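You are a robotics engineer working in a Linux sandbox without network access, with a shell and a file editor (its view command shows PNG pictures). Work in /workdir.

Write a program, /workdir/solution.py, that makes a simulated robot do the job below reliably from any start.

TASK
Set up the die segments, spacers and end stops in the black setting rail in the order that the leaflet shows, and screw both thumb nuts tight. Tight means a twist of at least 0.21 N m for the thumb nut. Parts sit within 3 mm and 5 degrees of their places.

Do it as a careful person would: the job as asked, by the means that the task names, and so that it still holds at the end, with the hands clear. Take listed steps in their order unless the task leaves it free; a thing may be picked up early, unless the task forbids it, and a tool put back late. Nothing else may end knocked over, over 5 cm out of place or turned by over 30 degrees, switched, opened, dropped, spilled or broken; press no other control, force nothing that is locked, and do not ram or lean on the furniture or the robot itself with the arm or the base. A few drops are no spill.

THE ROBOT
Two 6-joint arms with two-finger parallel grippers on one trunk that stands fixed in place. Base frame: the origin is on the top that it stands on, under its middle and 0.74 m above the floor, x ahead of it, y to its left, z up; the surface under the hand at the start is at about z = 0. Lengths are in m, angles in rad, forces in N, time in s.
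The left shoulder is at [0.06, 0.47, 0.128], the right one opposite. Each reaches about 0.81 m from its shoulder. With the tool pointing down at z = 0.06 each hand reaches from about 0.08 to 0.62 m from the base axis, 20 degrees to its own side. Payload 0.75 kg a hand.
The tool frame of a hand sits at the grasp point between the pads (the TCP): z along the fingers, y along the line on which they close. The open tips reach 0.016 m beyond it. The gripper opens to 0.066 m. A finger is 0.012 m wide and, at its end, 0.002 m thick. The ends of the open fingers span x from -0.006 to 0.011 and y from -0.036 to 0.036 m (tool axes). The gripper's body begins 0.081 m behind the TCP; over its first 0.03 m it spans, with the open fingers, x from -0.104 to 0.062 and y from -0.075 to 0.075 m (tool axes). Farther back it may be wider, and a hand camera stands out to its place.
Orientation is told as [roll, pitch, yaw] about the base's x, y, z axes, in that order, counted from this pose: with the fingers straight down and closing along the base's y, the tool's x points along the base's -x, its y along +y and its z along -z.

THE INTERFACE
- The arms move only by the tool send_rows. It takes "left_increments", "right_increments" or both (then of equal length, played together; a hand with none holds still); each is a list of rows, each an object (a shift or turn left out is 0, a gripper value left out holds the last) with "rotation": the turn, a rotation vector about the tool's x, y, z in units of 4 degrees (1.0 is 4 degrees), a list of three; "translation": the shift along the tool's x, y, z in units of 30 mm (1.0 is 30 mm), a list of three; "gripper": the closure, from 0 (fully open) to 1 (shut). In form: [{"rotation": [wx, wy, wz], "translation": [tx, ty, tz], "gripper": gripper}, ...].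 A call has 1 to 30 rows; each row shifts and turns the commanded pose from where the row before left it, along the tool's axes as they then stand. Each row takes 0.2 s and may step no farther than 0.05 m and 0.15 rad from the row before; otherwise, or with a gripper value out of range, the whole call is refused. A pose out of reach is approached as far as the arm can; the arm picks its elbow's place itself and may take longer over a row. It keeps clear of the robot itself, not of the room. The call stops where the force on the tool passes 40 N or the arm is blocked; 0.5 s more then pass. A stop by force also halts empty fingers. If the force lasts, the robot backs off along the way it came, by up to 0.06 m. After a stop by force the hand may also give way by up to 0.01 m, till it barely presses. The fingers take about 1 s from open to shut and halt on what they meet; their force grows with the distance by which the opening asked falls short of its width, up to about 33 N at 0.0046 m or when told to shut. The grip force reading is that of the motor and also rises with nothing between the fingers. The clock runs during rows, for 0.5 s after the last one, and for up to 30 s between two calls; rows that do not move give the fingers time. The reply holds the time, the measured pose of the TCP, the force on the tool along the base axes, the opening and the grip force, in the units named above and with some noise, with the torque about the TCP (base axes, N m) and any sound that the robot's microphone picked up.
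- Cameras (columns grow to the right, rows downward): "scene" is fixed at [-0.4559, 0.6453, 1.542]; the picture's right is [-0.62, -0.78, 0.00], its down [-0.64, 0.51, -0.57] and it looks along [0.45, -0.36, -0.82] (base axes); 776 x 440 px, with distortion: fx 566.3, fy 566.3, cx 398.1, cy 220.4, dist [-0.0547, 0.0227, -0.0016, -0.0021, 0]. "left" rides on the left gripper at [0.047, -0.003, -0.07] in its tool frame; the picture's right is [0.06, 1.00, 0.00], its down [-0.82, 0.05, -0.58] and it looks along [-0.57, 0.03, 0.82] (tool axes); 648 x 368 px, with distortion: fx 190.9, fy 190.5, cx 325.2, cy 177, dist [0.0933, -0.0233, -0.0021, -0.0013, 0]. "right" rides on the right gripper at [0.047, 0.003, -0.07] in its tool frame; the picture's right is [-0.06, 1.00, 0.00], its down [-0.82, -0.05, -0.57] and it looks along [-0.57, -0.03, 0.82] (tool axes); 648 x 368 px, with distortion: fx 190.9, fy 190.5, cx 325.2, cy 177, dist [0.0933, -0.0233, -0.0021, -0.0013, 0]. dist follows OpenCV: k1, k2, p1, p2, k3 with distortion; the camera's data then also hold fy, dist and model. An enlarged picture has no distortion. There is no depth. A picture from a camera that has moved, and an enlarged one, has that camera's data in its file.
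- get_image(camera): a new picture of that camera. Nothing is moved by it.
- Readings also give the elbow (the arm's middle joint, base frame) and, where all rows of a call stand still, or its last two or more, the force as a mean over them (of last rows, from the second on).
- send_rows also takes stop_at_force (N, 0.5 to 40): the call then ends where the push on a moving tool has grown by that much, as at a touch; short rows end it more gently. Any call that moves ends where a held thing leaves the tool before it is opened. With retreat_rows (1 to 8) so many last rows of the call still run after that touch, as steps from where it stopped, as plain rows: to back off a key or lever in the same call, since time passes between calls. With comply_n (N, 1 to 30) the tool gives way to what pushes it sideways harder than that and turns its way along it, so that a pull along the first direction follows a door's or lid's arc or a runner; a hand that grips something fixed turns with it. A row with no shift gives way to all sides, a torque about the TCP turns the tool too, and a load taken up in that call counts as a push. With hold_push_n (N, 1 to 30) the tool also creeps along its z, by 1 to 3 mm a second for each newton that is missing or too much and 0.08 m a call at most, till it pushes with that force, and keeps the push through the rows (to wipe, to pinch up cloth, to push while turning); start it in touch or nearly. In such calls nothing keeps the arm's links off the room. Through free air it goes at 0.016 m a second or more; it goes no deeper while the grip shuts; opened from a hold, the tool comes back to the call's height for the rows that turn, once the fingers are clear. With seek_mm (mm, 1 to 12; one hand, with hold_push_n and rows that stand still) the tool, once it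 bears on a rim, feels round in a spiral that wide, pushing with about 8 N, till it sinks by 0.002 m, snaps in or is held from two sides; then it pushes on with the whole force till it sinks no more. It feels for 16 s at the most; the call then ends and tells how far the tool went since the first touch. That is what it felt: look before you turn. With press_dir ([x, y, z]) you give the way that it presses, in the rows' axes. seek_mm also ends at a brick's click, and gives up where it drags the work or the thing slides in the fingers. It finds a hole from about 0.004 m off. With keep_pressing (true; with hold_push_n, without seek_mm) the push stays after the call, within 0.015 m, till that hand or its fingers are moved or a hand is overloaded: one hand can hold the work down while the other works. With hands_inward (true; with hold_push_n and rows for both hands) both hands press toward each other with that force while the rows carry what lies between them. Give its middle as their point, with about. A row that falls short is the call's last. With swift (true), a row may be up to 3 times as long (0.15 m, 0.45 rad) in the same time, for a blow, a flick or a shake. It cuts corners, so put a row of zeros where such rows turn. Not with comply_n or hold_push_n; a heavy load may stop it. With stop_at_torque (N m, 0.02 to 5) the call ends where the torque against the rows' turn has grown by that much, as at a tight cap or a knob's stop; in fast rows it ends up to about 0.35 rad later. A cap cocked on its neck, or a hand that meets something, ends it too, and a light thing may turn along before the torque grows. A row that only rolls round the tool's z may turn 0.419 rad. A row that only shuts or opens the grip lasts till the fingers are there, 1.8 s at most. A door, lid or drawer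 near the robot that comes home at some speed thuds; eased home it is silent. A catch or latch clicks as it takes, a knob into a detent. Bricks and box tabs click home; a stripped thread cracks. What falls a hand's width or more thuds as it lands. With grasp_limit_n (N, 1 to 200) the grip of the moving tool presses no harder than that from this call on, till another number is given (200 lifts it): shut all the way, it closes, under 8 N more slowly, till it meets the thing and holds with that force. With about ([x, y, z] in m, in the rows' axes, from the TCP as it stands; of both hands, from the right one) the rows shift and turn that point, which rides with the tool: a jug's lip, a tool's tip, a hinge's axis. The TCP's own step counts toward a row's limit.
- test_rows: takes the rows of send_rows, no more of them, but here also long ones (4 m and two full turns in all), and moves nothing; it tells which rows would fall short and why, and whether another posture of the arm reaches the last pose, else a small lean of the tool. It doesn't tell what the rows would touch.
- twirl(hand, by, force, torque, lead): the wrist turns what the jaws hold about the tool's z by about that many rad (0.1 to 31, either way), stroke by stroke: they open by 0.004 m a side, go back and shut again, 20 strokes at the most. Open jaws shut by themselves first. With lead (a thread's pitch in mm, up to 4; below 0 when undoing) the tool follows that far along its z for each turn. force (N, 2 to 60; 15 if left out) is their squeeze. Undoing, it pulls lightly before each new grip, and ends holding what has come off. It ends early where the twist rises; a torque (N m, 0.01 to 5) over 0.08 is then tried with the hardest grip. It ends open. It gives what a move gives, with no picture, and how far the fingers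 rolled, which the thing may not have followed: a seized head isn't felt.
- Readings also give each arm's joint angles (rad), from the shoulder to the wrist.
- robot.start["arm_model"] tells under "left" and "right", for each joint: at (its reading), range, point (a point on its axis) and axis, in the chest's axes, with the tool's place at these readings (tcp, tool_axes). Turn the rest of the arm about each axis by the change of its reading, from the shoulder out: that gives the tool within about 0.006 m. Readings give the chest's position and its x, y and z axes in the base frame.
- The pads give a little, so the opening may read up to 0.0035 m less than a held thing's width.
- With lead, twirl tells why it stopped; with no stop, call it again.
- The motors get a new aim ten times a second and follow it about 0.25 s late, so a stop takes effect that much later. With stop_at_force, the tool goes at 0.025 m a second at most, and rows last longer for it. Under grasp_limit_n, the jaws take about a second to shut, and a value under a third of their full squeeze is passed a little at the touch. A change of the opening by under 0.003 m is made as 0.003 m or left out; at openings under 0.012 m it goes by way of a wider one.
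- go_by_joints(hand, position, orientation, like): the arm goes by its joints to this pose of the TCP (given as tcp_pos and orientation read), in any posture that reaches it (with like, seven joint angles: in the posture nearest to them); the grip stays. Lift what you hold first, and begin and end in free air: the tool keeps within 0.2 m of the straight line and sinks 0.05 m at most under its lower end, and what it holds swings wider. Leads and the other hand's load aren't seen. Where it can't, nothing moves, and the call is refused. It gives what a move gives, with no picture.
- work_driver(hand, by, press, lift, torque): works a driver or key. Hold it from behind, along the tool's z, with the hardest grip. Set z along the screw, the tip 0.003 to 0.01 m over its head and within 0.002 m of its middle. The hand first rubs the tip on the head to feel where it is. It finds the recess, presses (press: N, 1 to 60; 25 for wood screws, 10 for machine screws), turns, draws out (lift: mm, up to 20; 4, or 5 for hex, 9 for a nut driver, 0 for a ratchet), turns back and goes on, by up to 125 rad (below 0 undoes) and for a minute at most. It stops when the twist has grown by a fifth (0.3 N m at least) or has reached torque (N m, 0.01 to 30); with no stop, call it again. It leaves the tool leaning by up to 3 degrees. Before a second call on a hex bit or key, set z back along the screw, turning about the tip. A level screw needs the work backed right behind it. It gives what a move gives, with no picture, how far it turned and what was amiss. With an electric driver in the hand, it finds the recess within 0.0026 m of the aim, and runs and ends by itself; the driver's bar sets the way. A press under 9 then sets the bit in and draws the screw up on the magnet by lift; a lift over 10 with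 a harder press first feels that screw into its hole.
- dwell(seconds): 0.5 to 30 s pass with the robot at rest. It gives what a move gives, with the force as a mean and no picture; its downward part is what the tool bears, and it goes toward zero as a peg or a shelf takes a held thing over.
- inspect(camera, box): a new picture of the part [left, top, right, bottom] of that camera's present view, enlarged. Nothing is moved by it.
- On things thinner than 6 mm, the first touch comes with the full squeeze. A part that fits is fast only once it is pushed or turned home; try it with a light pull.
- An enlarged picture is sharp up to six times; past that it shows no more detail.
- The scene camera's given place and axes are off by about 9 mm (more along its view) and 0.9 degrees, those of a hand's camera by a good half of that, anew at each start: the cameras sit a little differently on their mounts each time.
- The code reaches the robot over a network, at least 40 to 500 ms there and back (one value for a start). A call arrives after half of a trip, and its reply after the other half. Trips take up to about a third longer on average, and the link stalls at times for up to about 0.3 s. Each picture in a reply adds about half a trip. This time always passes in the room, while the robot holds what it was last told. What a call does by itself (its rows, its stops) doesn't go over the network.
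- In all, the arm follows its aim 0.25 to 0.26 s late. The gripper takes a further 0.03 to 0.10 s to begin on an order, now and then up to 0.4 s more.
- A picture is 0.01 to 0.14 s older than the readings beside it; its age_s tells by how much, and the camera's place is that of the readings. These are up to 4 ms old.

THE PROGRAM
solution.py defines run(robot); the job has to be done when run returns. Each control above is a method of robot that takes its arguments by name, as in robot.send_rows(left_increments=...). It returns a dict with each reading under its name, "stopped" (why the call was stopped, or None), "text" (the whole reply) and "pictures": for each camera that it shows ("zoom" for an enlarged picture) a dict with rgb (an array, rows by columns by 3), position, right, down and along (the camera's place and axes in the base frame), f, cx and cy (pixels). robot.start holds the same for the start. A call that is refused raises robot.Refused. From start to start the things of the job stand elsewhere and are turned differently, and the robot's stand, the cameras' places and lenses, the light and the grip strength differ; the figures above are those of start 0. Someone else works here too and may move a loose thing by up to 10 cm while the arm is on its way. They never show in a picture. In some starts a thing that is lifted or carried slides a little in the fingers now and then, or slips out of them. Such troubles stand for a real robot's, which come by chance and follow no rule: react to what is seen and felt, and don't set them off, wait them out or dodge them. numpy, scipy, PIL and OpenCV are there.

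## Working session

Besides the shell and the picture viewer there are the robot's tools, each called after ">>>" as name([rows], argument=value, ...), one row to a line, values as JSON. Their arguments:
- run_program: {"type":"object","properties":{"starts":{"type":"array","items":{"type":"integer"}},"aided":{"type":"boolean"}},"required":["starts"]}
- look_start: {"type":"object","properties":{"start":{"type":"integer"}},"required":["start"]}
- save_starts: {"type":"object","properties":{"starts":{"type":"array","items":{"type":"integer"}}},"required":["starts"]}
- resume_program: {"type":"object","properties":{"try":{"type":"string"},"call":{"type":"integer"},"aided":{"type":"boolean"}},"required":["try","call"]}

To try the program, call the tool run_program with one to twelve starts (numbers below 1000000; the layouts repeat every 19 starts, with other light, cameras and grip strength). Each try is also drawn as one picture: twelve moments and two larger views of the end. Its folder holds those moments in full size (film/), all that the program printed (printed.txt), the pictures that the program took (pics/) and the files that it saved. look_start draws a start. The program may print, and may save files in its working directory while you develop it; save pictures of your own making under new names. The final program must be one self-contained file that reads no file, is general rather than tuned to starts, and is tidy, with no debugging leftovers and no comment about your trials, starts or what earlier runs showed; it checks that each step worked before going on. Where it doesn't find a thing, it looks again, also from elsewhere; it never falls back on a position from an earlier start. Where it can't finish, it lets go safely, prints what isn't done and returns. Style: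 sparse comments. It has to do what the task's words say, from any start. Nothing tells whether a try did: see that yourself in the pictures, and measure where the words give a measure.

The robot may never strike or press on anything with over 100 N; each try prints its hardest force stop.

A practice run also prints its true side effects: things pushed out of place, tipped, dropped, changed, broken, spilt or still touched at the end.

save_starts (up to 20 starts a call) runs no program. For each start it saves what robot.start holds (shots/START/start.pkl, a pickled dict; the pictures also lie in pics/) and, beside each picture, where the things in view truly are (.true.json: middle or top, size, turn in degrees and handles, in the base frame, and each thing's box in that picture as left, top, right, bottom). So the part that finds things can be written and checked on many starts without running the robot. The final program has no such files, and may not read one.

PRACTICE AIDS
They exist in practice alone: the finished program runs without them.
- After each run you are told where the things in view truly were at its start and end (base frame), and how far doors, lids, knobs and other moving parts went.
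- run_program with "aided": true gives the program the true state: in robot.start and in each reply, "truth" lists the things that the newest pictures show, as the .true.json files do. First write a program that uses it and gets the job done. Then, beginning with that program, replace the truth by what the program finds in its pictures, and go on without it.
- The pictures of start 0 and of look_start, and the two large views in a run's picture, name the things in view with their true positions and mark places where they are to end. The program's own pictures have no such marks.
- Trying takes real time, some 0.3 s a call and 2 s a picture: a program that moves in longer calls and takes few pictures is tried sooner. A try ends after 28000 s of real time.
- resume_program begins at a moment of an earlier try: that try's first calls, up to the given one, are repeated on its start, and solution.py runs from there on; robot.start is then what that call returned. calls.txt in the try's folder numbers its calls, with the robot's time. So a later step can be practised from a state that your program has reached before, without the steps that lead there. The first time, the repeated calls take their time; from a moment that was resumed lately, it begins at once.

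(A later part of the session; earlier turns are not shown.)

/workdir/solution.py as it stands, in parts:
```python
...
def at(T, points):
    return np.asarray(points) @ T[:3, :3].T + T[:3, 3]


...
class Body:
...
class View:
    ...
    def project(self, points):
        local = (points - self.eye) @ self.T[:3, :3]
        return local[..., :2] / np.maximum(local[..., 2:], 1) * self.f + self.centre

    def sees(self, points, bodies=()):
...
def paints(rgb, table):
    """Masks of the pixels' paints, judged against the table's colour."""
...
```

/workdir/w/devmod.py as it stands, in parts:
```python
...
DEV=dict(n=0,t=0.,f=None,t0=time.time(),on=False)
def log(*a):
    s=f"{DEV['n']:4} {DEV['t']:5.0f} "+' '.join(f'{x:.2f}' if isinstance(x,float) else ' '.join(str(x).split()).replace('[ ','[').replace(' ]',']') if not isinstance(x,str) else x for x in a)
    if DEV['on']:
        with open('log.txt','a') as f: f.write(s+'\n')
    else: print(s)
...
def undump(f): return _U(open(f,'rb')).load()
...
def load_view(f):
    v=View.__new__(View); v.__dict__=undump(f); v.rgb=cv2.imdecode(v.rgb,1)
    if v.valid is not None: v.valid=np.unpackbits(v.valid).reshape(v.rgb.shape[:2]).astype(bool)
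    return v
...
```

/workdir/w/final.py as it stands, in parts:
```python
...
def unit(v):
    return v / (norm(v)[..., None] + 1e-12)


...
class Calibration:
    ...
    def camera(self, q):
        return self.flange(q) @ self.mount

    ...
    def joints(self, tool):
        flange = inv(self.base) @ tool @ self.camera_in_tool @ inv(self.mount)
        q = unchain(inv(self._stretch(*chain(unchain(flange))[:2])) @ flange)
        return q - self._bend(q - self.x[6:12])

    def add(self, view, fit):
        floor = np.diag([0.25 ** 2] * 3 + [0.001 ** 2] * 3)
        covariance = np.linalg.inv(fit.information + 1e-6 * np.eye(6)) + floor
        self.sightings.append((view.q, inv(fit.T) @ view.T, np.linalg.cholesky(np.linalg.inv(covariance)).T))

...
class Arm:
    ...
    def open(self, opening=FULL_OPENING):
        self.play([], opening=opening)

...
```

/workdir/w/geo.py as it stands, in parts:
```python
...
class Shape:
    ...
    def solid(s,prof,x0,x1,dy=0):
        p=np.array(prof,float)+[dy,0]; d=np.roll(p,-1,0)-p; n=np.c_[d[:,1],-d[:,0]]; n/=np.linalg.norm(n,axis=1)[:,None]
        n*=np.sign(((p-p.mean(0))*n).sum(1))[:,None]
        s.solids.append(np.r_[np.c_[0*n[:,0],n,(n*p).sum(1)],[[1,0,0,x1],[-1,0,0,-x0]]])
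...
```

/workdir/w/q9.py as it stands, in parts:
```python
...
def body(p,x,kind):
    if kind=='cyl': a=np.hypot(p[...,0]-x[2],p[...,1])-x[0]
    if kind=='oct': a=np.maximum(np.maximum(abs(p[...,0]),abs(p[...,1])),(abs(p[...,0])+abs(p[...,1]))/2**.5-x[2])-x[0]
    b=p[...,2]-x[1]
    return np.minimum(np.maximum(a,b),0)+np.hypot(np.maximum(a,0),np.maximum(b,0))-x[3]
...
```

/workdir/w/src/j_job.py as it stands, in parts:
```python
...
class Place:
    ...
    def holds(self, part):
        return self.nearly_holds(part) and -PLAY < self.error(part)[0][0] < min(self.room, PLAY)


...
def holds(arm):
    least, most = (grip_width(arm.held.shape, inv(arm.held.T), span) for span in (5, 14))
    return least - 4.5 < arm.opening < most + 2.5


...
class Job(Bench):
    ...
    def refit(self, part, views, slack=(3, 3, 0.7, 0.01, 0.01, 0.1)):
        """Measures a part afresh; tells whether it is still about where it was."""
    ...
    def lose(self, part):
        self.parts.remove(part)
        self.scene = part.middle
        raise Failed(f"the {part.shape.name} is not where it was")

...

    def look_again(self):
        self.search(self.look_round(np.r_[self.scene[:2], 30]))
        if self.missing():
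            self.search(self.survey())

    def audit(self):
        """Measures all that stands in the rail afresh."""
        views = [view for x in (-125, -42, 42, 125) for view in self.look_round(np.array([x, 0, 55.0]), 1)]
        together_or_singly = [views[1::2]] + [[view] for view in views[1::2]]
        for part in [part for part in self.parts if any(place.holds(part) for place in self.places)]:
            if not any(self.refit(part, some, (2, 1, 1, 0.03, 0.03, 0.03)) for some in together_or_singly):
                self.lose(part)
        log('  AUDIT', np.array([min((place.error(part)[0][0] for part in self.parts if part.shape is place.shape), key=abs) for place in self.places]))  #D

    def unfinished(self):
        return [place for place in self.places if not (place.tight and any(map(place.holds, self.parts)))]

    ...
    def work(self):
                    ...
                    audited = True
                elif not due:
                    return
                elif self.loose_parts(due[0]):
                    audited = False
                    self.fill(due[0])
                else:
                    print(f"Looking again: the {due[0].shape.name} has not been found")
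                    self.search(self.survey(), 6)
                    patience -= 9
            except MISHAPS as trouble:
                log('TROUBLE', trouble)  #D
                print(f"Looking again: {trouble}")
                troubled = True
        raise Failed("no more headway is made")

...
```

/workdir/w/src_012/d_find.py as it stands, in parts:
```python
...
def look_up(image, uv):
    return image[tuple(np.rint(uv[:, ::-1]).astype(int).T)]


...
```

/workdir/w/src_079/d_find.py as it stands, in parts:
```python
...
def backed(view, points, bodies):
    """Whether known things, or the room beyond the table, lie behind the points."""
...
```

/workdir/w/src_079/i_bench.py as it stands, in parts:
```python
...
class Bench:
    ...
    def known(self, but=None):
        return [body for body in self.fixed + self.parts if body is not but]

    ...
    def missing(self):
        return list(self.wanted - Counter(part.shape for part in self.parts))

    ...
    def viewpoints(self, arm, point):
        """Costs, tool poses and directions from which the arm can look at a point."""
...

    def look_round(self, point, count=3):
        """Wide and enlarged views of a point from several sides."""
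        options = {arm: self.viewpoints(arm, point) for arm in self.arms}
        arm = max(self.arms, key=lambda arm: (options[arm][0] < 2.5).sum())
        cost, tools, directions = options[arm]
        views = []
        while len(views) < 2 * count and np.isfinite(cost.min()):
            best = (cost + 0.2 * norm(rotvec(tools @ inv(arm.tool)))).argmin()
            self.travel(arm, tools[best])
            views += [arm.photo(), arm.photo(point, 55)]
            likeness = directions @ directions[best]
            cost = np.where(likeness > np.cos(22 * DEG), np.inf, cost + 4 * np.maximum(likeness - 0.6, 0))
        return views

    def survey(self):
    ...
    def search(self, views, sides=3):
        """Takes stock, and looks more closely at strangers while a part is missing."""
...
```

```bash
cd /workdir; cat w/src/c_vision.py w/src/d_find.py
```

```text
# ---------------------------------------------------------------- pictures and edge fitting

class View:
    """An undistorted picture, its camera's pose T and the robot's own bodies in its way."""

    def __init__(self, picture):
        self.rgb, self.f = picture["rgb"], picture["f"]
        self.centre = np.array([picture["cx"], picture["cy"]]) - 0.5
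        self.size = np.array(self.rgb.shape[1::-1])
        self.valid = None
        if "dist" in picture:
            old, new = (np.array([[self.f, 0, self.centre[0]], [0, fy, self.centre[1]], [0, 0, 1]])
                        for fy in (picture["fy"], self.f))
            source = cv2.initUndistortRectifyMap(old, np.array(picture["dist"]), None, new,
                                                 self.rgb.shape[1::-1], cv2.CV_32FC2)[0]
            self.rgb = cv2.remap(self.rgb, source, None, cv2.INTER_CUBIC, borderMode=cv2.BORDER_REPLICATE)
            self.valid = ((source > 2) & (source < self.size - 3)).all(2)
        axes = np.array([picture["right"], picture["down"], picture["along"]]).T
        self.read = pose(1000 * np.array(picture["position"]), Rotation.from_matrix(axes).as_matrix())
        self.T, self.q, self.table, self.screens = self.read, None, None, []

    @property
    def eye(self):
        return self.T[:3, 3]

    def project(self, points):
        local = (points - self.eye) @ self.T[:3, :3]
        return local[..., :2] / np.maximum(local[..., 2:], 1) * self.f + self.centre

    def sees(self, points, bodies=()):
        uv = self.project(points)
        seen = ((uv > 3) & (uv < self.size - 4)).all(1) & (norm(uv - self.centre) < 1.6 * self.f)
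        if self.valid is not None:
            seen[seen] = self.valid[tuple(uv[seen, ::-1].astype(int).T)]
        for body in (*self.screens, *bodies):
            seen[seen] = ~body.hides(self.eye, points[seen])
        return seen

    def tones(self, blur=0.7):
        return cv2.GaussianBlur(cv2.LUT(self.rgb, TONE_CURVE), (0, 0), blur)

    def table_colour(self, expected):
        """The bare table's colour; the expected one where too little of the table shows."""
        pixels = self.rgb[::4, ::4].reshape(-1, 3)
        bare = paints(pixels, expected)["table"]
        return np.median(pixels[bare], 0) if bare.mean() > 0.08 else expected

    def warm_colour(self):
        """The typical colour of the warmest third of the ground before the robot."""
        points = lattice(spread(100, 450, 10), spread(-500, 500, 10), [0])
        pixels = look_up(self.rgb, self.project(points[self.sees(points)])).astype(np.float32)
        warmth = pixels[:, :2].sum(1) / (pixels[:, 2] + 20)
        return np.median(pixels[warmth >= np.percentile(warmth, 67)], 0)


TONE_CURVE = 16 * np.sqrt(np.arange(256, dtype=np.float32) + 4)


def pick(image, uv):
    return cv2.remap(image, uv.astype(np.float32), None, cv2.INTER_LINEAR, borderMode=cv2.BORDER_REPLICATE)


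def look_up(image, uv):
    return image[tuple(np.rint(uv[:, ::-1]).astype(int).T)]


def edge_points(view, body, others, spacing):
    """Visible points on the body's edges, their pixels and the edges' normals in the picture."""
    lines = at(body.T, body.shape.lines_from(at(inv(body.T), view.eye)))
    lengths = norm(lines[:, 1] - lines[:, 0]) * view.f / norm(lines.mean(1) - view.eye)
    points, ways = points_along(lines, np.minimum(lengths / spacing + 0.8, 250).astype(int))
    seen = view.sees(points, [body, *others])
    points, uv = points[seen], view.project(points[seen])
    tangents = unit(view.project(points + 0.1 * ways[seen]) - uv)
    return points, uv, tangents[:, ::-1] * (-1, 1)


def edges_across(tones, uv, normals, reach):
    """Offsets and strengths of the four strongest edges on each normal."""
    steps = np.arange(-reach - 1, reach + 2)
    line = uv[:, None] + steps[:, None] * normals[:, None]
    profile = sum(pick(tones, line + side * normals[:, None, ::-1] * (1, -1)) for side in (-1.5, 0, 1.5)) / 3
    slope = np.sqrt((np.diff(profile, axis=1) ** 2).mean(2))
    before, here, after = slope[:, :-2], slope[:, 1:-1], slope[:, 2:]
    strength = np.where((here >= before) & (here > after) & (here > 2.5), here, 0)
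    offset = steps[1:-2] + 0.5 + 0.5 * (before - after) / np.minimum(before + after - 2 * here, -1e-6)
    best = np.argsort(-strength, 1)[:, :4]
    strength, offset = np.take_along_axis(strength, best, 1), np.take_along_axis(offset, best, 1)
    return np.where(strength > 0.15 * strength[:, :1], offset, 1e3), strength


class Fit(Body):
    """A shape's pose refined on the edges in some views.

    slack holds the pose's expected error (three shifts and three turns about the pivot, along
    the given axes), reaches the shrinking search widths in mm."""

    def __init__(self, shape, T, views, others, slack, reaches, pivot=None, axes=np.eye(3)):
        super().__init__(shape, T)
        pivot = self.middle if pivot is None else pivot
        anchor = at(inv(T), pivot)
        frame = np.kron(np.eye(2), axes)
        prior = frame @ np.diag(np.array(slack, float) ** -2) @ frame.T
        tones = [view.tones() for view in views]
        self.count, self.support, self.information = 0, 0.0, np.zeros((6, 6))
        for reach in reaches:
            found = [self._search(view, tone, others, reach) for view, tone in zip(views, tones)]
            found = [entry for entry in found if entry]
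            for softness in np.geomspace(0.6, 0.25, 4) if found else ():
                centre = at(self.T, anchor)
                rows, misses, weights, hits = map(np.concatenate, zip(*(
                    self._linearise(centre, softness, *entry) for entry in found)))
                self.information = rows.T @ (rows * weights[:, None])
                pull = rows.T @ (weights * misses) + prior @ np.r_[centre - pivot, rotvec(self.T @ inv(T))]
                self.T = nudge(self.T, -np.linalg.solve(self.information + prior, pull), centre)
                self.count, self.support = len(hits), hits.mean()

    def _search(self, view, tones, others, reach):
        points, uv, normals = edge_points(view, self, others, 5 if view.valid is not None else 8)
        if len(points) < 4:
            return None
        width = int(np.clip(np.ceil(reach * view.f / np.median(norm(points - view.eye))), 2, 40))
        return view, at(inv(self.T), points), uv, normals, width, *edges_across(tones, uv, normals, width)

    def _linearise(self, centre, softness, view, local, uv, normals, width, offsets, strengths):
        points = at(self.T, local)
        misses = ((view.project(points) - uv) * normals).sum(1)[:, None] - offsets
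        nearest = np.arange(len(uv)), np.abs(misses).argmin(1)
        misses, strengths = misses[nearest], strengths[nearest]
        seen = (points - view.eye) @ view.T[:3, :3]
        slopes = np.c_[normals, -(normals * seen[:, :2]).sum(1) / seen[:, 2]] * view.f / seen[:, 2:]
        slopes = slopes @ view.T[:3, :3].T
        scale = max(softness * width, 0.5)
        weights = np.minimum(strengths / 12, 1) / (1 + (misses / scale) ** 2) ** 2 / (2 * scale) ** 2
        hits = (np.abs(misses) < np.maximum(0.7, 0.3 * view.f / seen[:, 2])) * np.clip(strengths / 6, 0, 1)
        return np.c_[slopes, np.cross(points - centre, slopes)], misses, weights, hits


def best_poses(body, moves, views, blur, count=1):
    """The body's poses after those of the rigid moves that lay its edges best on the views'."""
    score = np.zeros(len(moves))
    for view in views:
        points, _, normals = edge_points(view, body, (), 12)
        if len(points) < 4:
            continue
        tones = view.tones(blur)
        gx, gy = cv2.Sobel(tones, -1, 1, 0) / 8, cv2.Sobel(tones, -1, 0, 1) / 8
        field = np.dstack([(gx * gx - gy * gy).mean(2), (2 * gx * gy).mean(2)])
        field /= (gx * gx + gy * gy).mean(2)[..., None] + 30 / blur ** 2
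        wanted = np.c_[normals[:, 0] ** 2 - normals[:, 1] ** 2, 2 * normals.prod(1)]
        for i in range(0, len(moves), 500):
            some = moves[i:i + 500]
            moved = points @ some[:, :3, :3].transpose(0, 2, 1) + some[:, None, :3, 3]
            score[i:i + 500] += (pick(field, view.project(moved)) * wanted).sum((1, 2))
    return [moves[i] @ body.T for i in np.argsort(-score)[:count]]


def paints(rgb, table):
    """Masks of the pixels' paints, judged against the table's colour."""
    r, g, b = np.moveaxis((rgb.astype(np.float32) + 2) / table * np.float32([1, 0.86, 0.66]), -1, 0)
    top = np.maximum(np.maximum(r, g), b)
    masks = {
        "table": (r > 0.5) & (abs(g / r - 0.86) < 0.07) & (abs(b / r - 0.65) < 0.11),
        "yellow": (r > 0.25) & (g > 0.58 * r) & (g < 1.02 * r) & (b < 0.58 * g),
        "orange": (r > 0.3) & (g <= 0.58 * r) & (b < 0.5 * r),
        "green": (g > 0.12) & (g > 1.1 * r) & (g > 1.25 * b),
        "blue": (b > 0.15) & (b > 1.35 * r) & (b > 1.3 * g),
        "teal": (g > 0.08) & (g > 1.3 * r) & (b > 0.8 * g) & (b <= 1.3 * g),
    }
    masks["dark"] = (top < 0.45) & ~np.any(list(masks.values()), 0)
    return masks


def fixture_guesses(view):
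    """Likely poses of the rail, from matching its and the racks' footprint in a plan view."""
    cell = 5.0
    xs, ys = np.arange(-100, 800, cell), np.arange(-800, 800, cell)
    plan = lattice(xs, ys, [20.0])
    pixels = lattice(np.arange(view.size[1]), np.arange(view.size[0]))[:, ::-1]
    rays = at(view.T, 300 * np.c_[(pixels - view.centre) / view.f, np.ones(len(pixels))])
    clutter = np.where(paints(view.rgb, view.table)["table"], -1, 1) * view.sees(rays).reshape(view.size[::-1])
    templates = []
    for yaw in np.arange(-120, -59, 3) * DEG:
        x, y, _ = np.abs(lattice(np.arange(-64, 65), np.arange(-100, 101), [0]) * cell @ turn(z=yaw)).T
        gap = np.minimum(np.maximum(x - 190, y - 26), np.maximum(abs(x - 345) - 125, y - 68))
        weight = ((gap < 0) * 2.0 - (gap < 30)) * np.where(x < 230, 2, 1)
        templates.append((yaw, weight.reshape(129, 201).astype(np.float32)))
    guesses = []
    for tilt in lattice(*[np.arange(-6, 7, 3) * DEG] * 2, [0]):
        error = nudge(np.eye(4), np.r_[0, 0, 0, tilt], view.eye)
        top = pick(clutter.astype(np.float32), view.project(at(error, plan)).reshape(len(xs), len(ys), 2))
        matches = []
        for yaw, template in templates:
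            _, score, _, (j, i) = cv2.minMaxLoc(cv2.matchTemplate(top, template, cv2.TM_CCORR))
            matches.append((score, error @ pose((xs[i + 64], ys[j + 100], 0), turn(z=yaw))))
        guesses.append(max(matches, key=lambda match: match[0]))
    return [T for _, T in sorted(guesses, key=lambda guess: -guess[0])[:6]]


def fit_fixture(view, T, wobble):
    """Fits rail and racks in a view whose direction may be off by the wobble."""
    turns = lattice(*[spread(-wobble, wobble, 0.012)] * 3)
    moves = np.array([nudge(np.eye(4), np.r_[0, 0, 0, w], view.eye) for w in turns])

    def refined(start):
        return Fit(FIXTURE, start, [view], (), [15] * 3 + [0.1] * 3, (10, 7, 4, 2, 1), view.eye)

    # The long edges fit wherever the model lies along the rail, so several places along it are tried.
    fit = refined(best_poses(Body(FIXTURE, T), moves, [view], 1.5)[0])
    return max((refined(fit.T @ pose(x * EX)) for x in range(-30, 31, 10)), key=lambda fit: fit.support)




# ---------------------------------------------------------------- finding the parts

# How much a pixel's paint speaks for a surface of some paint; None stands for any other pixel.
PLAIN_ODDS = {"dark": {"dark": 1, "table": -2, None: -0.6},
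              "yellow": {"yellow": 2, "table": -1.5, None: -1},
              "orange": {"orange": 2, "table": -2, None: -1}}
LUMP_ODDS = {"table": -3, "dark": 1, "yellow": 1.5, "blue": 2.5, "green": 2.5, "orange": 1.5}


def odds_map(masks, odds):
    return np.select([masks[paint] for paint in odds if paint], [odds[paint] for paint in odds if paint],
                     odds[None]).astype(np.float32)


def backed(view, points, bodies):
    """Whether known things, or the room beyond the table, lie behind the points."""
    rays = points - view.eye
    ground = view.eye + rays * view.eye[2] / np.maximum(-rays[:, 2:], 1)
    found = ((ground[:, :2] < TABLE[0]) | (ground[:, :2] > TABLE[1])).any(1)
    for body in bodies:
        found[~found] = Body(body.shape, body.T, 1.5).hides(view.eye, ground[~found])
    return found


def find_leaflet(views):
    xs, ys = np.arange(-600, 600, 3.0), np.arange(30, 380, 3.0)
    plan = lattice(xs, ys, [0.0])
    bare = np.zeros(len(plan), np.float32)
    for view in views:
        seen = view.sees(plan)
        bare[seen] += look_up(paints(view.rgb, view.table)["table"], view.project(plan[seen]))
    bare = np.minimum(bare, 3).reshape(len(xs), len(ys)).T
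    rim = np.r_[lattice(spread(-210, 210, 10), [0]), lattice([-210, 210], spread(0, 100, 10))]
    outward = np.where(np.abs(rim[:, :1]) < 210, (0, -6), np.sign(rim) * (6, 0))
    places, best = lattice(spread(-300, 300, 4), spread(70, 260, 3)), []
    for yaw in np.arange(-20, 21) * DEG:
        outer, inner = (pick(bare, (places[:, None] + (rim + s * outward) @ turn(z=-yaw)[:2, :2] - plan[0, :2]) / 3)
                        for s in (1, -1))
        score = (outer - inner).sum(1)
        best.append((score.max(), yaw, *places[score > score.max() - 3].mean(0)))
    _, yaw, x, y = max(best)
    return Body(LEAFLET, pose((x, y, 0), turn(z=yaw)))


def find_lumps(views, known, nearest):
    """Points, with their weights, that the views show to be filled and no known body explains."""
    cells = lattice(np.arange(-594, 595, 6.0), np.arange(nearest, 330, 6.0), np.arange(9, 100, 7.5))
    cells = cells[(cells[:, 2] < 70) | (np.abs(cells[:, 1]) < 72)]
    masks = [paints(view.rgb, view.table) for view in views]
    for bodies in ((), known):
        for body in bodies:
            cells = cells[body.distance(cells) > 4]
        score = np.zeros(len(cells))
        for view, mask in zip(views, masks):
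            seen = view.sees(cells, bodies)
            points, uv = cells[seen], view.project(cells[seen])
            votes = np.full(len(points), -1.0 if bodies else 0.0)
            for paint, odds in LUMP_ODDS.items():
                shows = look_up(mask[paint], uv)
                alike = [body for body in bodies if paint in (body.shape.colour, body.shape.band)]
                votes[shows] = odds
                if bodies and paint == "dark":
                    votes[shows] /= 1 + backed(view, points[shows], bodies)
                if bodies and paint != "table":
                    votes[shows] *= ~backed(view, points[shows], alike)
            score[seen] += votes * np.minimum(350 / norm(points - view.eye), 1)
        cells, score = cells[score > 1.2], score[score > 1.2]
    return cells, score


def densest(cells, weights):
    """The middle and weight of the heaviest lump."""
    index = np.rint((cells[:, :2] - cells[:, :2].min(0)) / 6).astype(int)
    plan = np.zeros(index.max(0) + 1)
    np.add.at(plan, tuple(index.T), weights)
    middle = cells[ndimage.gaussian_filter(plan, 1.5, mode="constant")[tuple(index.T)].argmax()]
    for _ in range(2):
        near = norm(cells[:, :2] - middle[:2]) < 25
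        middle = np.average(cells[near], 0, weights[near])
    return middle, weights[near].sum()


class Patch:
    """What a view shows round a point, redrawn to scale as edge directions and paints."""

    CELL, HALF, SHIFT = 1.5, 46, 14

    def __init__(self, view, middle, known):
        self.view, self.range = view, norm(middle - view.eye)
        along = unit(middle - view.eye)
        right = unit(np.cross(view.T[:3, 1], along))
        self.middle, self.axes = middle, np.c_[right, np.cross(along, right), along]
        self.size = 2 * self.HALF + 1
        steps = (np.arange(3 * self.size) - 3 * self.HALF - 1) * self.CELL / 3
        points = (middle + lattice(steps, steps) @ self.axes.T[1::-1]).reshape(len(steps), -1, 3)
        uv, points = view.project(points), points[1::3, 1::3].reshape(-1, 3)
        blur = max(0.3 * view.f / self.range, 0.5)
        self.shown = view.sees(points).reshape(self.size, -1)
        self.clear = view.sees(points, known).reshape(self.size, -1)
        self.backed = backed(view, points, known).reshape(self.size, -1)
        self.masks = paints(pick(cv2.GaussianBlur(view.rgb, (0, 0), blur), uv), view.table)
        tones = pick(view.tones(blur), uv)
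        gx, gy = cv2.Sobel(tones, -1, 1, 0) / 8, cv2.Sobel(tones, -1, 0, 1) / 8
        energy = (gx * gx + gy * gy).mean(2) + 8
        self.edges = [self._shrink(cv2.GaussianBlur(part.mean(2) / energy, (0, 0), 1.2)) * self.shown
                      for part in (gx * gx - gy * gy, 2 * gx * gy)]

    def _shrink(self, image):
        return cv2.resize(image, (self.size, self.size), interpolation=cv2.INTER_AREA)

    def amount(self, paint):
        """The area near the middle that has this paint."""
        return (self._shrink(np.float32(self.masks[paint])) * self.clear)[16:-16, 16:-16].sum() * self.CELL ** 2

    def paint_odds(self, shape):
        plain = self._shrink(odds_map(self.masks, PLAIN_ODDS[shape.colour]))
        plain[(plain > 0) & self.backed] *= 0.4 if shape.colour == "dark" else 1
        band = self._shrink(odds_map(self.masks, {shape.band or "dark": 3, None: -1.5}))
        return plain * self.clear, band * self.clear

    def flatten(self, offsets):
        local = offsets @ self.axes
        return local[..., :2] * self.range / (self.range + local[..., 2:]) / self.CELL

    def match(self, shape, turns, shifts):
        """Scores of the shape for each turn and each shift of its middle."""
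        points, ways, skin, marked, edge_shown, area = shape.aspects
        aspect = (-self.axes[:, 2] @ turns @ ASPECTS.T).argmax(1)
        edge_uv, ahead, skin_uv = (self.flatten(p @ turns.transpose(0, 2, 1)) for p in (points, points + ways, skin))
        tx, ty = np.moveaxis(ahead - edge_uv, -1, 0)
        length = 22 * edge_shown[aspect] / (np.hypot(tx, ty) + 1e-6)
        room = self.HALF - self.SHIFT
        side = 2 * room + 1
        edge_at, skin_at = ((np.clip(np.rint(uv), -room, room).astype(int) + room) @ (1, side)
                            for uv in (edge_uv, skin_uv))
        columns = np.c_[edge_at, edge_at + side ** 2, skin_at + (2 + marked) * side ** 2]
        weights = np.c_[(ty * ty - tx * tx) * length, -2 * tx * ty * length, area[aspect]].astype(np.float32)
        used = weights != 0
        templates = sparse.csr_matrix((weights[used], columns[used], np.r_[0, used.sum(1).cumsum()]),
                                      (len(turns), 4 * side ** 2))
        width = 2 * self.SHIFT + 1
        windows = sliding_window_view(np.float32([*self.edges, *self.paint_odds(shape)]), (width, width), (1, 2))
        moved = np.clip(np.rint(self.flatten(shifts)), -self.SHIFT, self.SHIFT).astype(int) + self.SHIFT
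        return (templates @ windows.reshape(-1, width ** 2))[:, moved @ (1, width)]

    def paint_score(self, body):
        """The evidence of the paints for a body, and the most that there could be."""
        _, _, skin, marked, _, area = body.shape.aspects
        area = area[(-self.axes[:, 2] @ body.T[:3, :3] @ ASPECTS.T).argmax()]
        uv = np.clip(self.flatten(at(body.T, skin + body.shape.middle) - self.middle) + self.HALF, 0, self.size - 1)
        plain, band = (look_up(odds, uv) for odds in self.paint_odds(body.shape))
        return np.where(marked, band, plain) @ area, look_up(self.clear, uv) @ area


def rests(shape):
    """The ways in which a shape can lie on the table."""
    sides = [np.eye(3), turn(x=np.pi), turn(x=np.pi / 2 + shape.lean)]
    return sides if shape is NUT else sides + [turn(y=np.pi / 2)]


RESTING, LEANING = ("upright", "lying"), ("leaning",)


@lru_cache(maxsize=None)
def trial_turns(shape, posture):
    yaws = np.array([turn(z=a) for a in np.arange(0, 360, 6) * DEG])
    distinct = yaws[:1 if shape is NUT else 30]
    if posture == "upright":
        return distinct
    if posture == "lying":
        return np.concatenate([(yaws if rest[2, 2] > -0.9 else distinct) @ rest for rest in rests(shape)[1:]])
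    return np.concatenate([rot(unit(np.cross(EZ, up)) * np.arccos(up[2])) @ distinct[::2] for up in sphere(320)])


def plausible(body, others):
    """Whether the body neither floats nor lies inside something. An arm's base is only roughly known."""
    points = at(body.T, [*body.shape.cloud, body.shape.middle])
    near = [other for other in others if other.distance(body.middle[None]) < body.shape.radius]
    gap = min([points[:, 2].min()] + [other.distance(points).min() for other in near if other.shape is not PEDESTAL])
    return -3.5 < gap < (35 if any(other.shape is PEDESTAL for other in near) else 3.5)


def likely_bodies(patches, shapes, posture):
    """The best distinct guesses at what the patches show."""
    middle, shifts = patches[0].middle, lattice(*[np.arange(-20, 21, 2.0)] * 3)
    shifts = shifts[norm(shifts) < 21]
    per_shape, in_all = {"upright": (3, 5), "lying": (4, 10), "leaning": (30, 45)}[posture]
    guesses = []
    for shape in shapes:
        every = trial_turns(shape, posture)
        for turns in np.array_split(every, len(every) // 1000 + 1):
            score = sum(patch.match(shape, turns, shifts) for patch in patches)
            depth = (turns[:, 2] @ (np.concatenate(shape.corners) - shape.middle).T).min(1)
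            score[depth[:, None] + middle[2] + shifts[:, 2] < -3] = -1e6
            for i in np.argsort(-score.max(1))[:2 * per_shape]:
                T = pose(middle + shifts[score[i].argmax()], turns[i]) @ pose(-shape.middle)
                guesses.append((score[i].max(), Body(shape, T)))
    guesses.sort(key=lambda guess: -guess[0])
    chosen = []
    for score, guess in guesses:
        rivals = [body for body in chosen if body.shape is guess.shape]
        if score > 0.6 * guesses[0][0] and len(rivals) < per_shape and all(
                np.abs(rival.distance(at(guess.T, guess.shape.cloud))).max() > 5 for rival in rivals):
            chosen.append(guess)
    return chosen[:in_all]


def identify(middle, views, known, shapes, postures):
    """The part that best explains what the views show near a point, or None."""
    ball = middle + 25 * sphere(40) * (1, 1, 0.6) + 5 * EZ
    worth = [(view.sees(ball, known).mean() - 0.45) * view.f / norm(middle - view.eye) for view in views]
    views = [views[i] for i in np.argsort(worth)[::-1][:5] if worth[i] > max(0.04, 0.15 * max(worth))]
    if len(views) < 2:
        return None
    patches = [Patch(view, middle, known) for view in views]
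    shapes = [shape for shape in shapes if sum(patch.amount(shape.band or shape.colour) for patch in patches) > 30]
    best, fits = None, []
    for posture in postures:
        slack = [4] * 3 + [0.15 if posture == "leaning" else 0.05] * 3
        for guess in likely_bodies(patches, shapes, posture):
            fit = Fit(guess.shape, guess.T, views, known, slack, (4, 2.5, 1.5, 0.8))
            evidence, area = np.sum([patch.paint_score(fit) for patch in patches], 0)
            fit.paint = evidence / (area + 1)  #D
            fit.merit = evidence + area * (3 * (fit.support - 0.35) - 1.5 * (not plausible(fit, known)))
            fits.append(fit)
        best = max(fits, key=lambda fit: fit.merit, default=None)
        if best and best.merit > 0 and best.support > 0.58 and plausible(best, known):
            shapes = [best.shape]
    if best: best.fits = fits  #D
    log_identify(middle, views, best, postures[0])  #D
    return Body(best.shape, best.T) if best and best.merit > 0 and best.support > 0.42 else None
```

```bash
cd /workdir; ls runs/081_start590/pics/*.png | xargs -n1 basename | awk -F_ '$1>=595 && $1<=665' | tr '\n' ' '; sed -n 540,615p runs/081_start590/calls.txt | cut -c1-120 | grep -v "send_rows *$" | head -5
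python3 - <<'E'
from PIL import Image, ImageDraw
import glob,os
fs=sorted(f for f in glob.glob('/workdir/runs/081_start590/pics/*_zoom.png') if 605<=int(os.path.basename(f)[:3])<=665)
print(fs)
o=Image.new('RGB',(1600,1000))
for k,f in enumerate(fs[:16]):
    i=Image.open(f).convert('RGB'); i=i.resize((400,int(400*i.height/i.width))); ImageDraw.Draw(i).text((3,3),os.path.basename(f),fill='red')
    o.paste(i,(400*(k%4),250*(k//4)))
o.save('/workdir/w/audit590.png')
E
```

```text
596_zoom.png 605_zoom.png 609_left.png 610_zoom.png 612_left.png 613_zoom.png 615_left.png 616_zoom.png 619_right.png 620_zoom.png 622_right.png 625_zoom.png 634_zoom.png 638_right.png 641_zoom.png 644_right.png 645_zoom.png 647_right.png 648_zoom.png 651_right.png 652_zoom.png 656_left.png 657_zoom.png 659_left.png 660_zoom.png 663_left.png 664_zoom.png 541 921.5 s inspect
544 926.5 s get_image
547 929.6 s inspect
555 939.6 s inspect
559 950.2 s get_image
['/workdir/runs/081_start590/pics/605_zoom.png', '/workdir/runs/081_start590/pics/610_zoom.png', '/workdir/runs/081_start590/pics/613_zoom.png', '/workdir/runs/081_start590/pics/616_zoom.png', '/workdir/runs/081_start590/pics/620_zoom.png', '/workdir/runs/081_start590/pics/625_zoom.png', '/workdir/runs/081_start590/pics/634_zoom.png', '/workdir/runs/081_start590/pics/641_zoom.png', '/workdir/runs/081_start590/pics/645_zoom.png', '/workdir/runs/081_start590/pics/648_zoom.png', '/workdir/runs/081_start590/pics/652_zoom.png', '/workdir/runs/081_start590/pics/657_zoom.png', '/workdir/runs/081_start590/pics/660_zoom.png', '/workdir/runs/081_start590/pics/664_zoom.png']
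```

View /workdir/w/audit590.png

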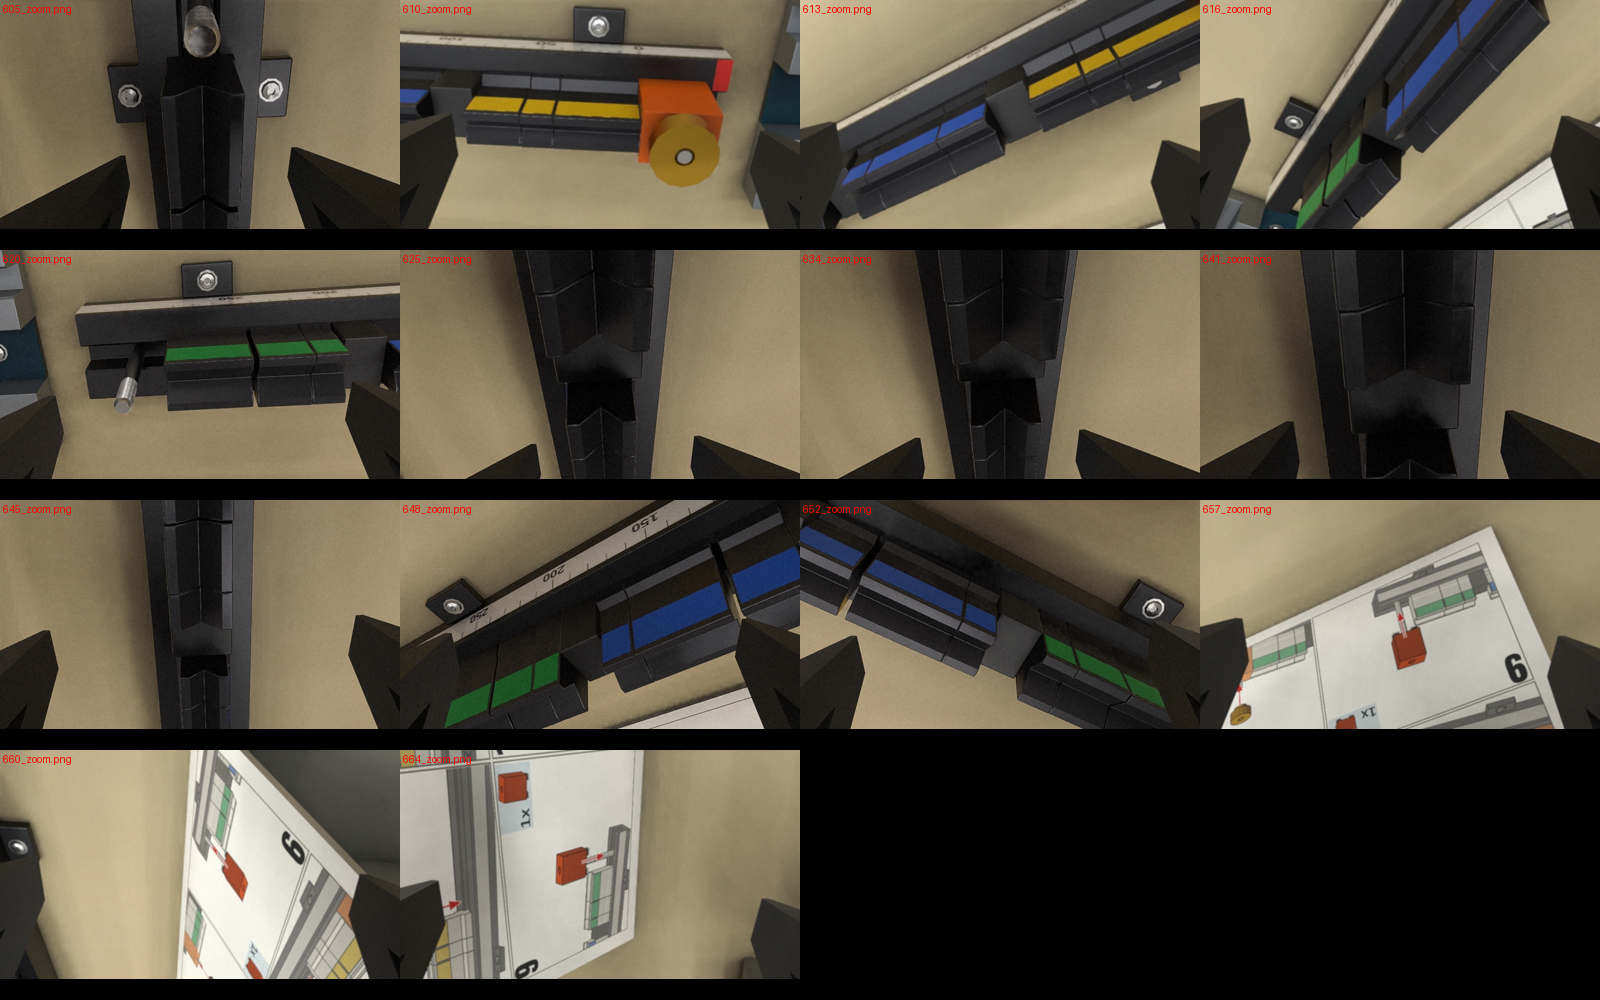

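```bash
cd /workdir; python3 - <<'E'
p='w/src/d_find.py'; s=open(p).read()
s=s.replace('''def find_leaflet(views):''','''def solid(body, views, known):
    """Whether the views show the table to be hidden where only this body would hide it."""
    core, bare = body.middle + 0.85 * (at(body.T, body.shape.cloud) - body.middle), []
    for view in views:
        points = core[view.sees(core, known) & ~backed(view, core, known)]
        bare.extend(look_up(paints(view.rgb, view.table)["table"], view.project(points)))
    DEV['solid'] = len(bare), np.mean(bare or [1])  #D
    return len(bare) > 10 and np.mean(bare) < 0.15


def find_leaflet(views):''')
open(p,'w').write(s)
p='w/src/i_bench.py'; s=open(p).read()
s=s.replace('''    def look_round(self, point, count=3):
        """Wide and enlarged views of a point from several sides."""
        options = {arm: self.viewpoints(arm, point) for arm in self.arms}
''','''    def look_round(self, point, count=3, across=False):
        """Wide and enlarged views of a point from several sides, or by preference from across the rail."""
        options = {arm: self.viewpoints(arm, point) for arm in self.arms}
        for cost, _, directions in options.values():
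            cost += 4 * across * directions[:, 0] ** 2
''')
open(p,'w').write(s)
p='w/src/j_job.py'; s=open(p).read()
a=s.index("    def look_again(self):"); b=s.index("        log('  AUDIT'")
s=s[:a]+'''    def refit_in_rail(self, part, views):
        together_or_singly = [views[1::2]] + [[view] for view in views[1::2]]
        return any(self.refit(part, some, (2, 1, 1, 0.03, 0.03, 0.03)) for some in together_or_singly)

    def recognise(self, views):
        """Takes up the missing parts that stand in their places, half hidden by their neighbours."""
        for place in self.unfinished():
            part = Body(place.shape, place.T)
            if part.shape in self.missing() and solid(part, views, self.known()) and self.refit_in_rail(part, views):
                log('  RECOGNISED', part.shape.name, part.middle)  #D
                self.parts.append(part)

    def look_again(self, sides=3):
        views = self.look_round(np.r_[self.scene[:2], 30], sides)
        self.search(views)
        self.recognise(views)
        if self.missing():
            self.search(self.survey(), sides)

    def audit(self):
        """Measures all that stands in the rail afresh."""
        views = [view for x in (-125, -42, 42, 125) for view in self.look_round(np.array([x, 0, 55.0]), 1, True)]
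        for part in [part for part in self.parts if any(place.holds(part) for place in self.places)]:
            if not self.refit_in_rail(part, views):
                self.lose(part)
'''+s[b:]
s=s.replace('''                    self.search(self.survey(), 6)
''','''                    self.scene = due[0].T[:3, 3]
                    self.look_again(6)
''')
open(p,'w').write(s)
E
mkdir -p w/t; w/mk.sh 60; cp solution.py w/t/devsol.py; cp w/final_079.py solution.py
for d in runs/0[3-7]*; do if [ -f $d/log.txt ]; then a=$(grep -c AUDIT $d/log.txt); t=$(grep -c TROUBLE $d/log.txt); v=$(ls $d/v*.pk 2>/dev/null | wc -l); [ $v -gt 20 ] && echo $d audits $a troubles $t views $v layout $(( ${d##*start} % 19 )); fi; done
```

```text
runs/030_start35 audits 0 troubles 4 views 25 layout 16
runs/032_start35 audits 1 troubles 1 views 61 layout 16
runs/033_start54 audits 0 troubles 3 views 35 layout 16
runs/034_start92 audits 0 troubles 3 views 36 layout 16
runs/035_start20 audits 1 troubles 17 views 380 layout 1
runs/035_start21 audits 2 troubles 12 views 246 layout 2
runs/035_start25 audits 1 troubles 7 views 234 layout 6
runs/035_start27 audits 1 troubles 5 views 176 layout 8
runs/035_start28 audits 1 troubles 8 views 245 layout 9
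runs/035_start30 audits 1 troubles 10 views 265 layout 11
runs/037_start130 audits 1 troubles 3 views 190 layout 16
runs/037_start34 audits 1 troubles 0 views 143 layout 15
runs/037_start36 audits 1 troubles 0 views 134 layout 17
runs/037_start38 audits 0 troubles 24 views 130 layout 0
runs/037_start39 audits 1 troubles 0 views 140 layout 1
runs/037_start48 audits 1 troubles 1 views 155 layout 10
runs/037_start50 audits 1 troubles 1 views 165 layout 12
runs/037_start61 audits 1 troubles 1 views 220 layout 4
runs/042_start38 audits 1 troubles 0 views 95 layout 0
runs/043_start300 audits 1 troubles 0 views 142 layout 15
runs/043_start301 audits 1 troubles 2 views 159 layout 16
runs/043_start302 audits 2 troubles 0 views 155 layout 17
runs/043_start303 audits 1 troubles 1 views 138 layout 18
runs/043_start304 audits 1 troubles 0 views 156 layout 0
runs/043_start305 audits 1 troubles 0 views 138 layout 1
runs/043_start306 audits 1 troubles 0 views 138 layout 2
runs/043_start307 audits 1 troubles 2 views 157 layout 3
runs/044_start308 audits 0 troubles 3 views 38 layout 4
runs/044_start309 audits 2 troubles 0 views 149 layout 5
runs/044_start310 audits 2 troubles 1 views 162 layout 6
runs/044_start311 audits 3 troubles 0 views 164 layout 7
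runs/044_start312 audits 2 troubles 0 views 138 layout 8
runs/044_start313 audits 2 troubles 1 views 183 layout 9
runs/044_start314 audits 0 troubles 15 views 332 layout 10
runs/044_start315 audits 2 troubles 0 views 142 layout 11
runs/046_start308 audits 2 troubles 2 views 254 layout 4
runs/046_start314 audits 2 troubles 0 views 151 layout 10
runs/046_start316 audits 2 troubles 0 views 161 layout 12
runs/046_start317 audits 4 troubles 0 views 174 layout 13
runs/046_start318 audits 2 troubles 0 views 153 layout 14
runs/046_start319 audits 2 troubles 0 views 146 layout 15
runs/046_start320 audits 2 troubles 4 views 182 layout 16
runs/046_start321 audits 2 troubles 0 views 159 layout 17
runs/050_start422 audits 0 troubles 1 views 58 layout 4
runs/059_start410 audits 3 troubles 0 views 149 layout 11
runs/059_start540 audits 2 troubles 0 views 145 layout 8
runs/059_start544 audits 2 troubles 0 views 174 layout 12
runs/059_start547 audits 3 troubles 1 views 179 layout 15
runs/060_start410 audits 2 troubles 0 views 142 layout 11
runs/060_start540 audits 1 troubles 16 views 210 layout 8
runs/060_start544 audits 2 troubles 1 views 171 layout 12
runs/060_start547 audits 2 troubles 0 views 149 layout 15
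runs/062_start540 audits 0 troubles 13 views 74 layout 8
runs/063_start410 audits 2 troubles 0 views 146 layout 11
runs/063_start540 audits 3 troubles 0 views 158 layout 8
runs/063_start544 audits 2 troubles 0 views 162 layout 12
runs/063_start547 audits 2 troubles 0 views 147 layout 15
runs/066_start559 audits 0 troubles 2 views 114 layout 8
runs/067_start130 audits 0 troubles 3 views 99 layout 16
runs/067_start559 audits 0 troubles 2 views 104 layout 8
runs/069_start410 audits 2 troubles 0 views 139 layout 11
runs/069_start559 audits 2 troubles 0 views 147 layout 8
runs/071_start570 audits 0 troubles 1 views 39 layout 0
```

```bash
cd /workdir/w/t; export OMP_NUM_THREADS=1 OPENBLAS_NUM_THREADS=1; cat > rec.py <<'E'
import sys,glob,re
import devsol as S
from devsol import *
S.log=lambda *a:None; S.log_fit=lambda *a:None
def nums(d,p): return sorted(int(f[-7:-3]) for f in glob.glob(f'{d}/{p}[0-9]*.pk'))
def spans(d,key):
    cs,vs=nums(d,'c'),nums(d,'v'); done=set()
    for l in open(d+'/log.txt'):
        if key in l:
            n=int(l.split()[0]); b=[c for c in cs if c<n]
            if b and b[-1] not in done:
                done.add(b[-1]); a=[c for c in cs if c>=n]
                if a: yield undump(f'{d}/c{a[0]:04}.pk'),[v for v in vs if b[-1]<v<=a[0]]
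mode=sys.argv[1]
for d in sys.argv[2:]:
    try:
        if mode=='pos':
            job,vs=next(spans(d,'AUDIT')); views=[load_view(f'{d}/v{v:04}.pk') for v in vs[-8:]]; out=[]
            for part in list(job.parts):
                if any(p.holds(part) for p in job.places):
                    keep=list(job.parts); job.parts.remove(part); job.recognise(views)
                    ok=len(job.parts)==len(keep)
                    out.append(f"{part.shape.name[:2]}:{DEV['solid'][0]}/{DEV['solid'][1]:.2f}"+(f"({(job.parts[-1].middle-part.middle)[0]:.1f})" if ok else 'MISS'))
                    job.parts=keep
            print(d[-12:],*out,flush=True)
        else:
            for job,vs in itertools.islice(spans(d,'stock'),6):
                views=[load_view(f'{d}/v{v:04}.pk') for v in vs[:6]]; out=[]
                for p in job.unfinished():
                    if any(map(p.nearly_holds,job.parts)): continue
                    part=Body(p.shape,p.T)
                    if solid(part,views,job.known()): out.append(f"{p.shape.name}{DEV['solid']}"+('FALSE' if job.refit_in_rail(part,views) else 'solid'))
                    else: out.append(f"{DEV['solid'][1]:.1f}")
                print(d[-12:],vs[0],*out,flush=True)
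    except Exception as e: print(d,repr(e))
E
R=/workdir/runs
timeout 150 python3 rec.py pos $R/063_start544 $R/069_start559 $R/043_start305 $R/046_start320 $R/046_start314 $R/044_start310 $R/063_start547 > pos.txt &
timeout 150 python3 rec.py neg $R/035_start20 $R/035_start21 $R/035_start25 $R/035_start27 $R/035_start28 $R/035_start30 $R/060_start540 $R/046_start320 $R/046_start308 $R/043_start307 > neg.txt; wait; cat pos.txt neg.txt
```

```text
063_start544 en:9/1.00MISS th:64/0.00(-0.1) ye:0/1.00MISS ye:0/1.00MISS ye:0/1.00MISS sp:0/1.00MISS bl:0/1.00MISS bl:2/0.00MISS bl:1/0.00MISS sp:0/1.00MISS gr:0/1.00MISS gr:6/0.00MISS gr:28/0.00(-0.2)
069_start559 en:19/0.00(0.1) th:80/0.00(-0.0) ye:4/0.00MISS ye:4/0.00MISS ye:6/0.00MISS sp:0/1.00MISS bl:2/0.00MISS bl:0/1.00MISS bl:0/1.00MISS sp:0/1.00MISS gr:18/0.00(0.0) gr:35/0.00(0.7) gr:38/0.00(0.0)
/workdir/runs/043_start305 StopIteration()
046_start320 en:26/0.00(-0.0) th:56/0.00(-0.1) ye:8/0.00MISS ye:4/0.00MISS ye:14/0.07(-0.1) sp:0/1.00MISS bl:18/0.00(0.0) bl:19/0.00(-0.0) bl:8/0.00MISS sp:0/1.00MISS gr:18/0.00(-0.0) gr:5/0.00MISS gr:52/0.00(-0.0)
046_start314 en:25/0.00(-0.0) th:58/0.00(-0.1) ye:0/1.00MISS ye:0/1.00MISS ye:14/0.00(0.0) sp:0/1.00MISS bl:24/0.00(0.7) bl:29/0.00(-0.0) bl:5/0.00MISS sp:0/1.00MISS gr:26/0.00(-0.0) gr:19/0.00(1.1) gr:80/0.00(0.1)
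044_start310 en:41/0.00(-0.1) th:74/0.00(-0.1) ye:0/1.00MISS ye:0/1.00MISS ye:34/0.00(0.4) sp:3/0.00MISS bl:27/0.00(0.4) bl:63/0.00(0.1) bl:61/0.00(0.0) sp:22/0.00(-0.6) gr:109/0.00(0.0) gr:85/0.00(-0.0) gr:195/0.00(0.0)
063_start547 en:50/1.00MISS th:59/0.00(0.0) ye:0/1.00MISS ye:0/1.00MISS ye:52/0.00(-0.1) sp:0/1.00MISS bl:28/0.00(-0.1) bl:74/0.00(-0.0) bl:66/0.00(-0.1) sp:10/0.00MISS gr:64/0.00(0.0) gr:132/0.00(0.0) gr:181/0.00(0.0)
/035_start20 67 1.0 1.0 1.0 1.0 1.0 1.0 1.0 1.0 1.0 1.0 1.0 1.0 1.0 1.0 1.0
/workdir/runs/035_start20 AttributeError("'Place' object has no attribute 'room'")
/035_start21 68 1.0 1.0 1.0 1.0 1.0 1.0 1.0 1.0 1.0 1.0 1.0 1.0 1.0 1.0 0.5
/workdir/runs/035_start21 AttributeError("'Place' object has no attribute 'room'")
/workdir/runs/035_start25 AttributeError("'Place' object has no attribute 'room'")
/workdir/runs/035_start27 AttributeError("'Place' object has no attribute 'room'")
/workdir/runs/035_start28 AttributeError("'Place' object has no attribute 'room'")
/035_start30 68 1.0 1.0 1.0 1.0 1.0 1.0 1.0 1.0 1.0 1.0 1.0 1.0 1.0 1.0 0.9
/workdir/runs/035_start30 AttributeError("'Place' object has no attribute 'room'")
060_start540 525 1.0
060_start540 703 1.0
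060_start540 882 0.9
060_start540 1060 1.0
060_start540 1141 1.0
060_start540 1315 1.0
046_start320 461 1.0 1.0 1.0 1.0
046_start320 471 0.6 0.5 1.0 1.0
046_start320 480 1.0 1.0 1.0 0.9
046_start320 565 1.0 1.0 1.0
046_start308 434 1.0 1.0 1.0 1.0 1.0 0.3
046_start308 546 1.0 1.0 0.4 1.0 1.0
046_start308 617 1.0 1.0 1.0 1.0 1.0
043_start307 231 1.0 1.0 1.0 1.0 1.0 1.0 1.0 1.0 1.0 1.0 1.0
043_start307 526 1.0 1.0
```

```bash
cd /workdir/w/t; export OMP_NUM_THREADS=1 OPENBLAS_NUM_THREADS=1; cat > acr.py <<'E'
import sys
ds=sys.argv[1:]; sys.argv=['x','pos']
from rec import *
for d in ds:
    job,_=next(spans(d,'AUDIT'))
    for a in job.arms: a.q=a.park; a.photo=lambda *k:None
    for across in (False,True):
        out=[]
        for a in job.arms: a.q=a.park
        for x in (-125,-42,42,125):
            p=np.array([x,0,55.])
            def travel(arm,tool):
                arm.other.q=arm.other.park; arm.q=arm.cal.joints(tool)
                out.append(f"{arm.side[0]}{np.round(unit(arm.cal.camera(arm.q)[:3,3]-p),2)} e{arm.q[2]:.2f}")
            job.travel=travel; job.look_round(p,1,across)
        print(d[-12:],across,*out,flush=True)
E
R=/workdir/runs
timeout 100 python3 acr.py $R/043_start305 $R/046_start320 $R/063_start544 > a1.txt & timeout 100 python3 acr.py $R/046_start314 $R/044_start310 $R/069_start559 > a2.txt; wait; cat a1.txt a2.txt
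```

```text
046_start314 False l[-0.  -0.4  0.9] e1.60 l[-0.  -0.4  0.9] e1.25 l[-0.2 -0.3  0.9] e1.09 r[ 0.6 -0.3  0.7] e1.98
046_start314 True l[-0.  -0.4  0.9] e1.60 l[-0.  -0.4  0.9] e1.25 l[-0.  -0.4  0.9] e1.11 r[ 0.3 -0.6  0.7] e2.03
044_start310 False l[-0.  -0.4  0.9] e1.64 l[-0.  -0.4  0.9] e1.37 l[-0.  -0.4  0.9] e0.93 l[-0.3 -0.6  0.7] e1.24
044_start310 True l[-0.  -0.4  0.9] e1.64 l[-0.  -0.4  0.9] e1.37 l[-0.  -0.4  0.9] e0.93 l[-0.  -0.4  0.9] e1.14
069_start559 False l[ 0.  -0.4  0.9] e1.29 l[-0.2 -0.3  0.9] e0.97 r[ 0.3 -0.2  0.9] e1.42 r[-0.  -0.4  0.9] e1.50
069_start559 True l[ 0.  -0.4  0.9] e1.29 l[ 0.  -0.4  0.9] e1.09 l[-0.2 -0.3  0.9] e0.95 r[-0.  -0.4  0.9] e1.85
Traceback (most recent call last):
  File "/workdir/w/t/acr.py", line 5, in <module>
    job,_=next(spans(d,'AUDIT'))
          ~~~~^^^^^^^^^^^^^^^^^^
StopIteration
```

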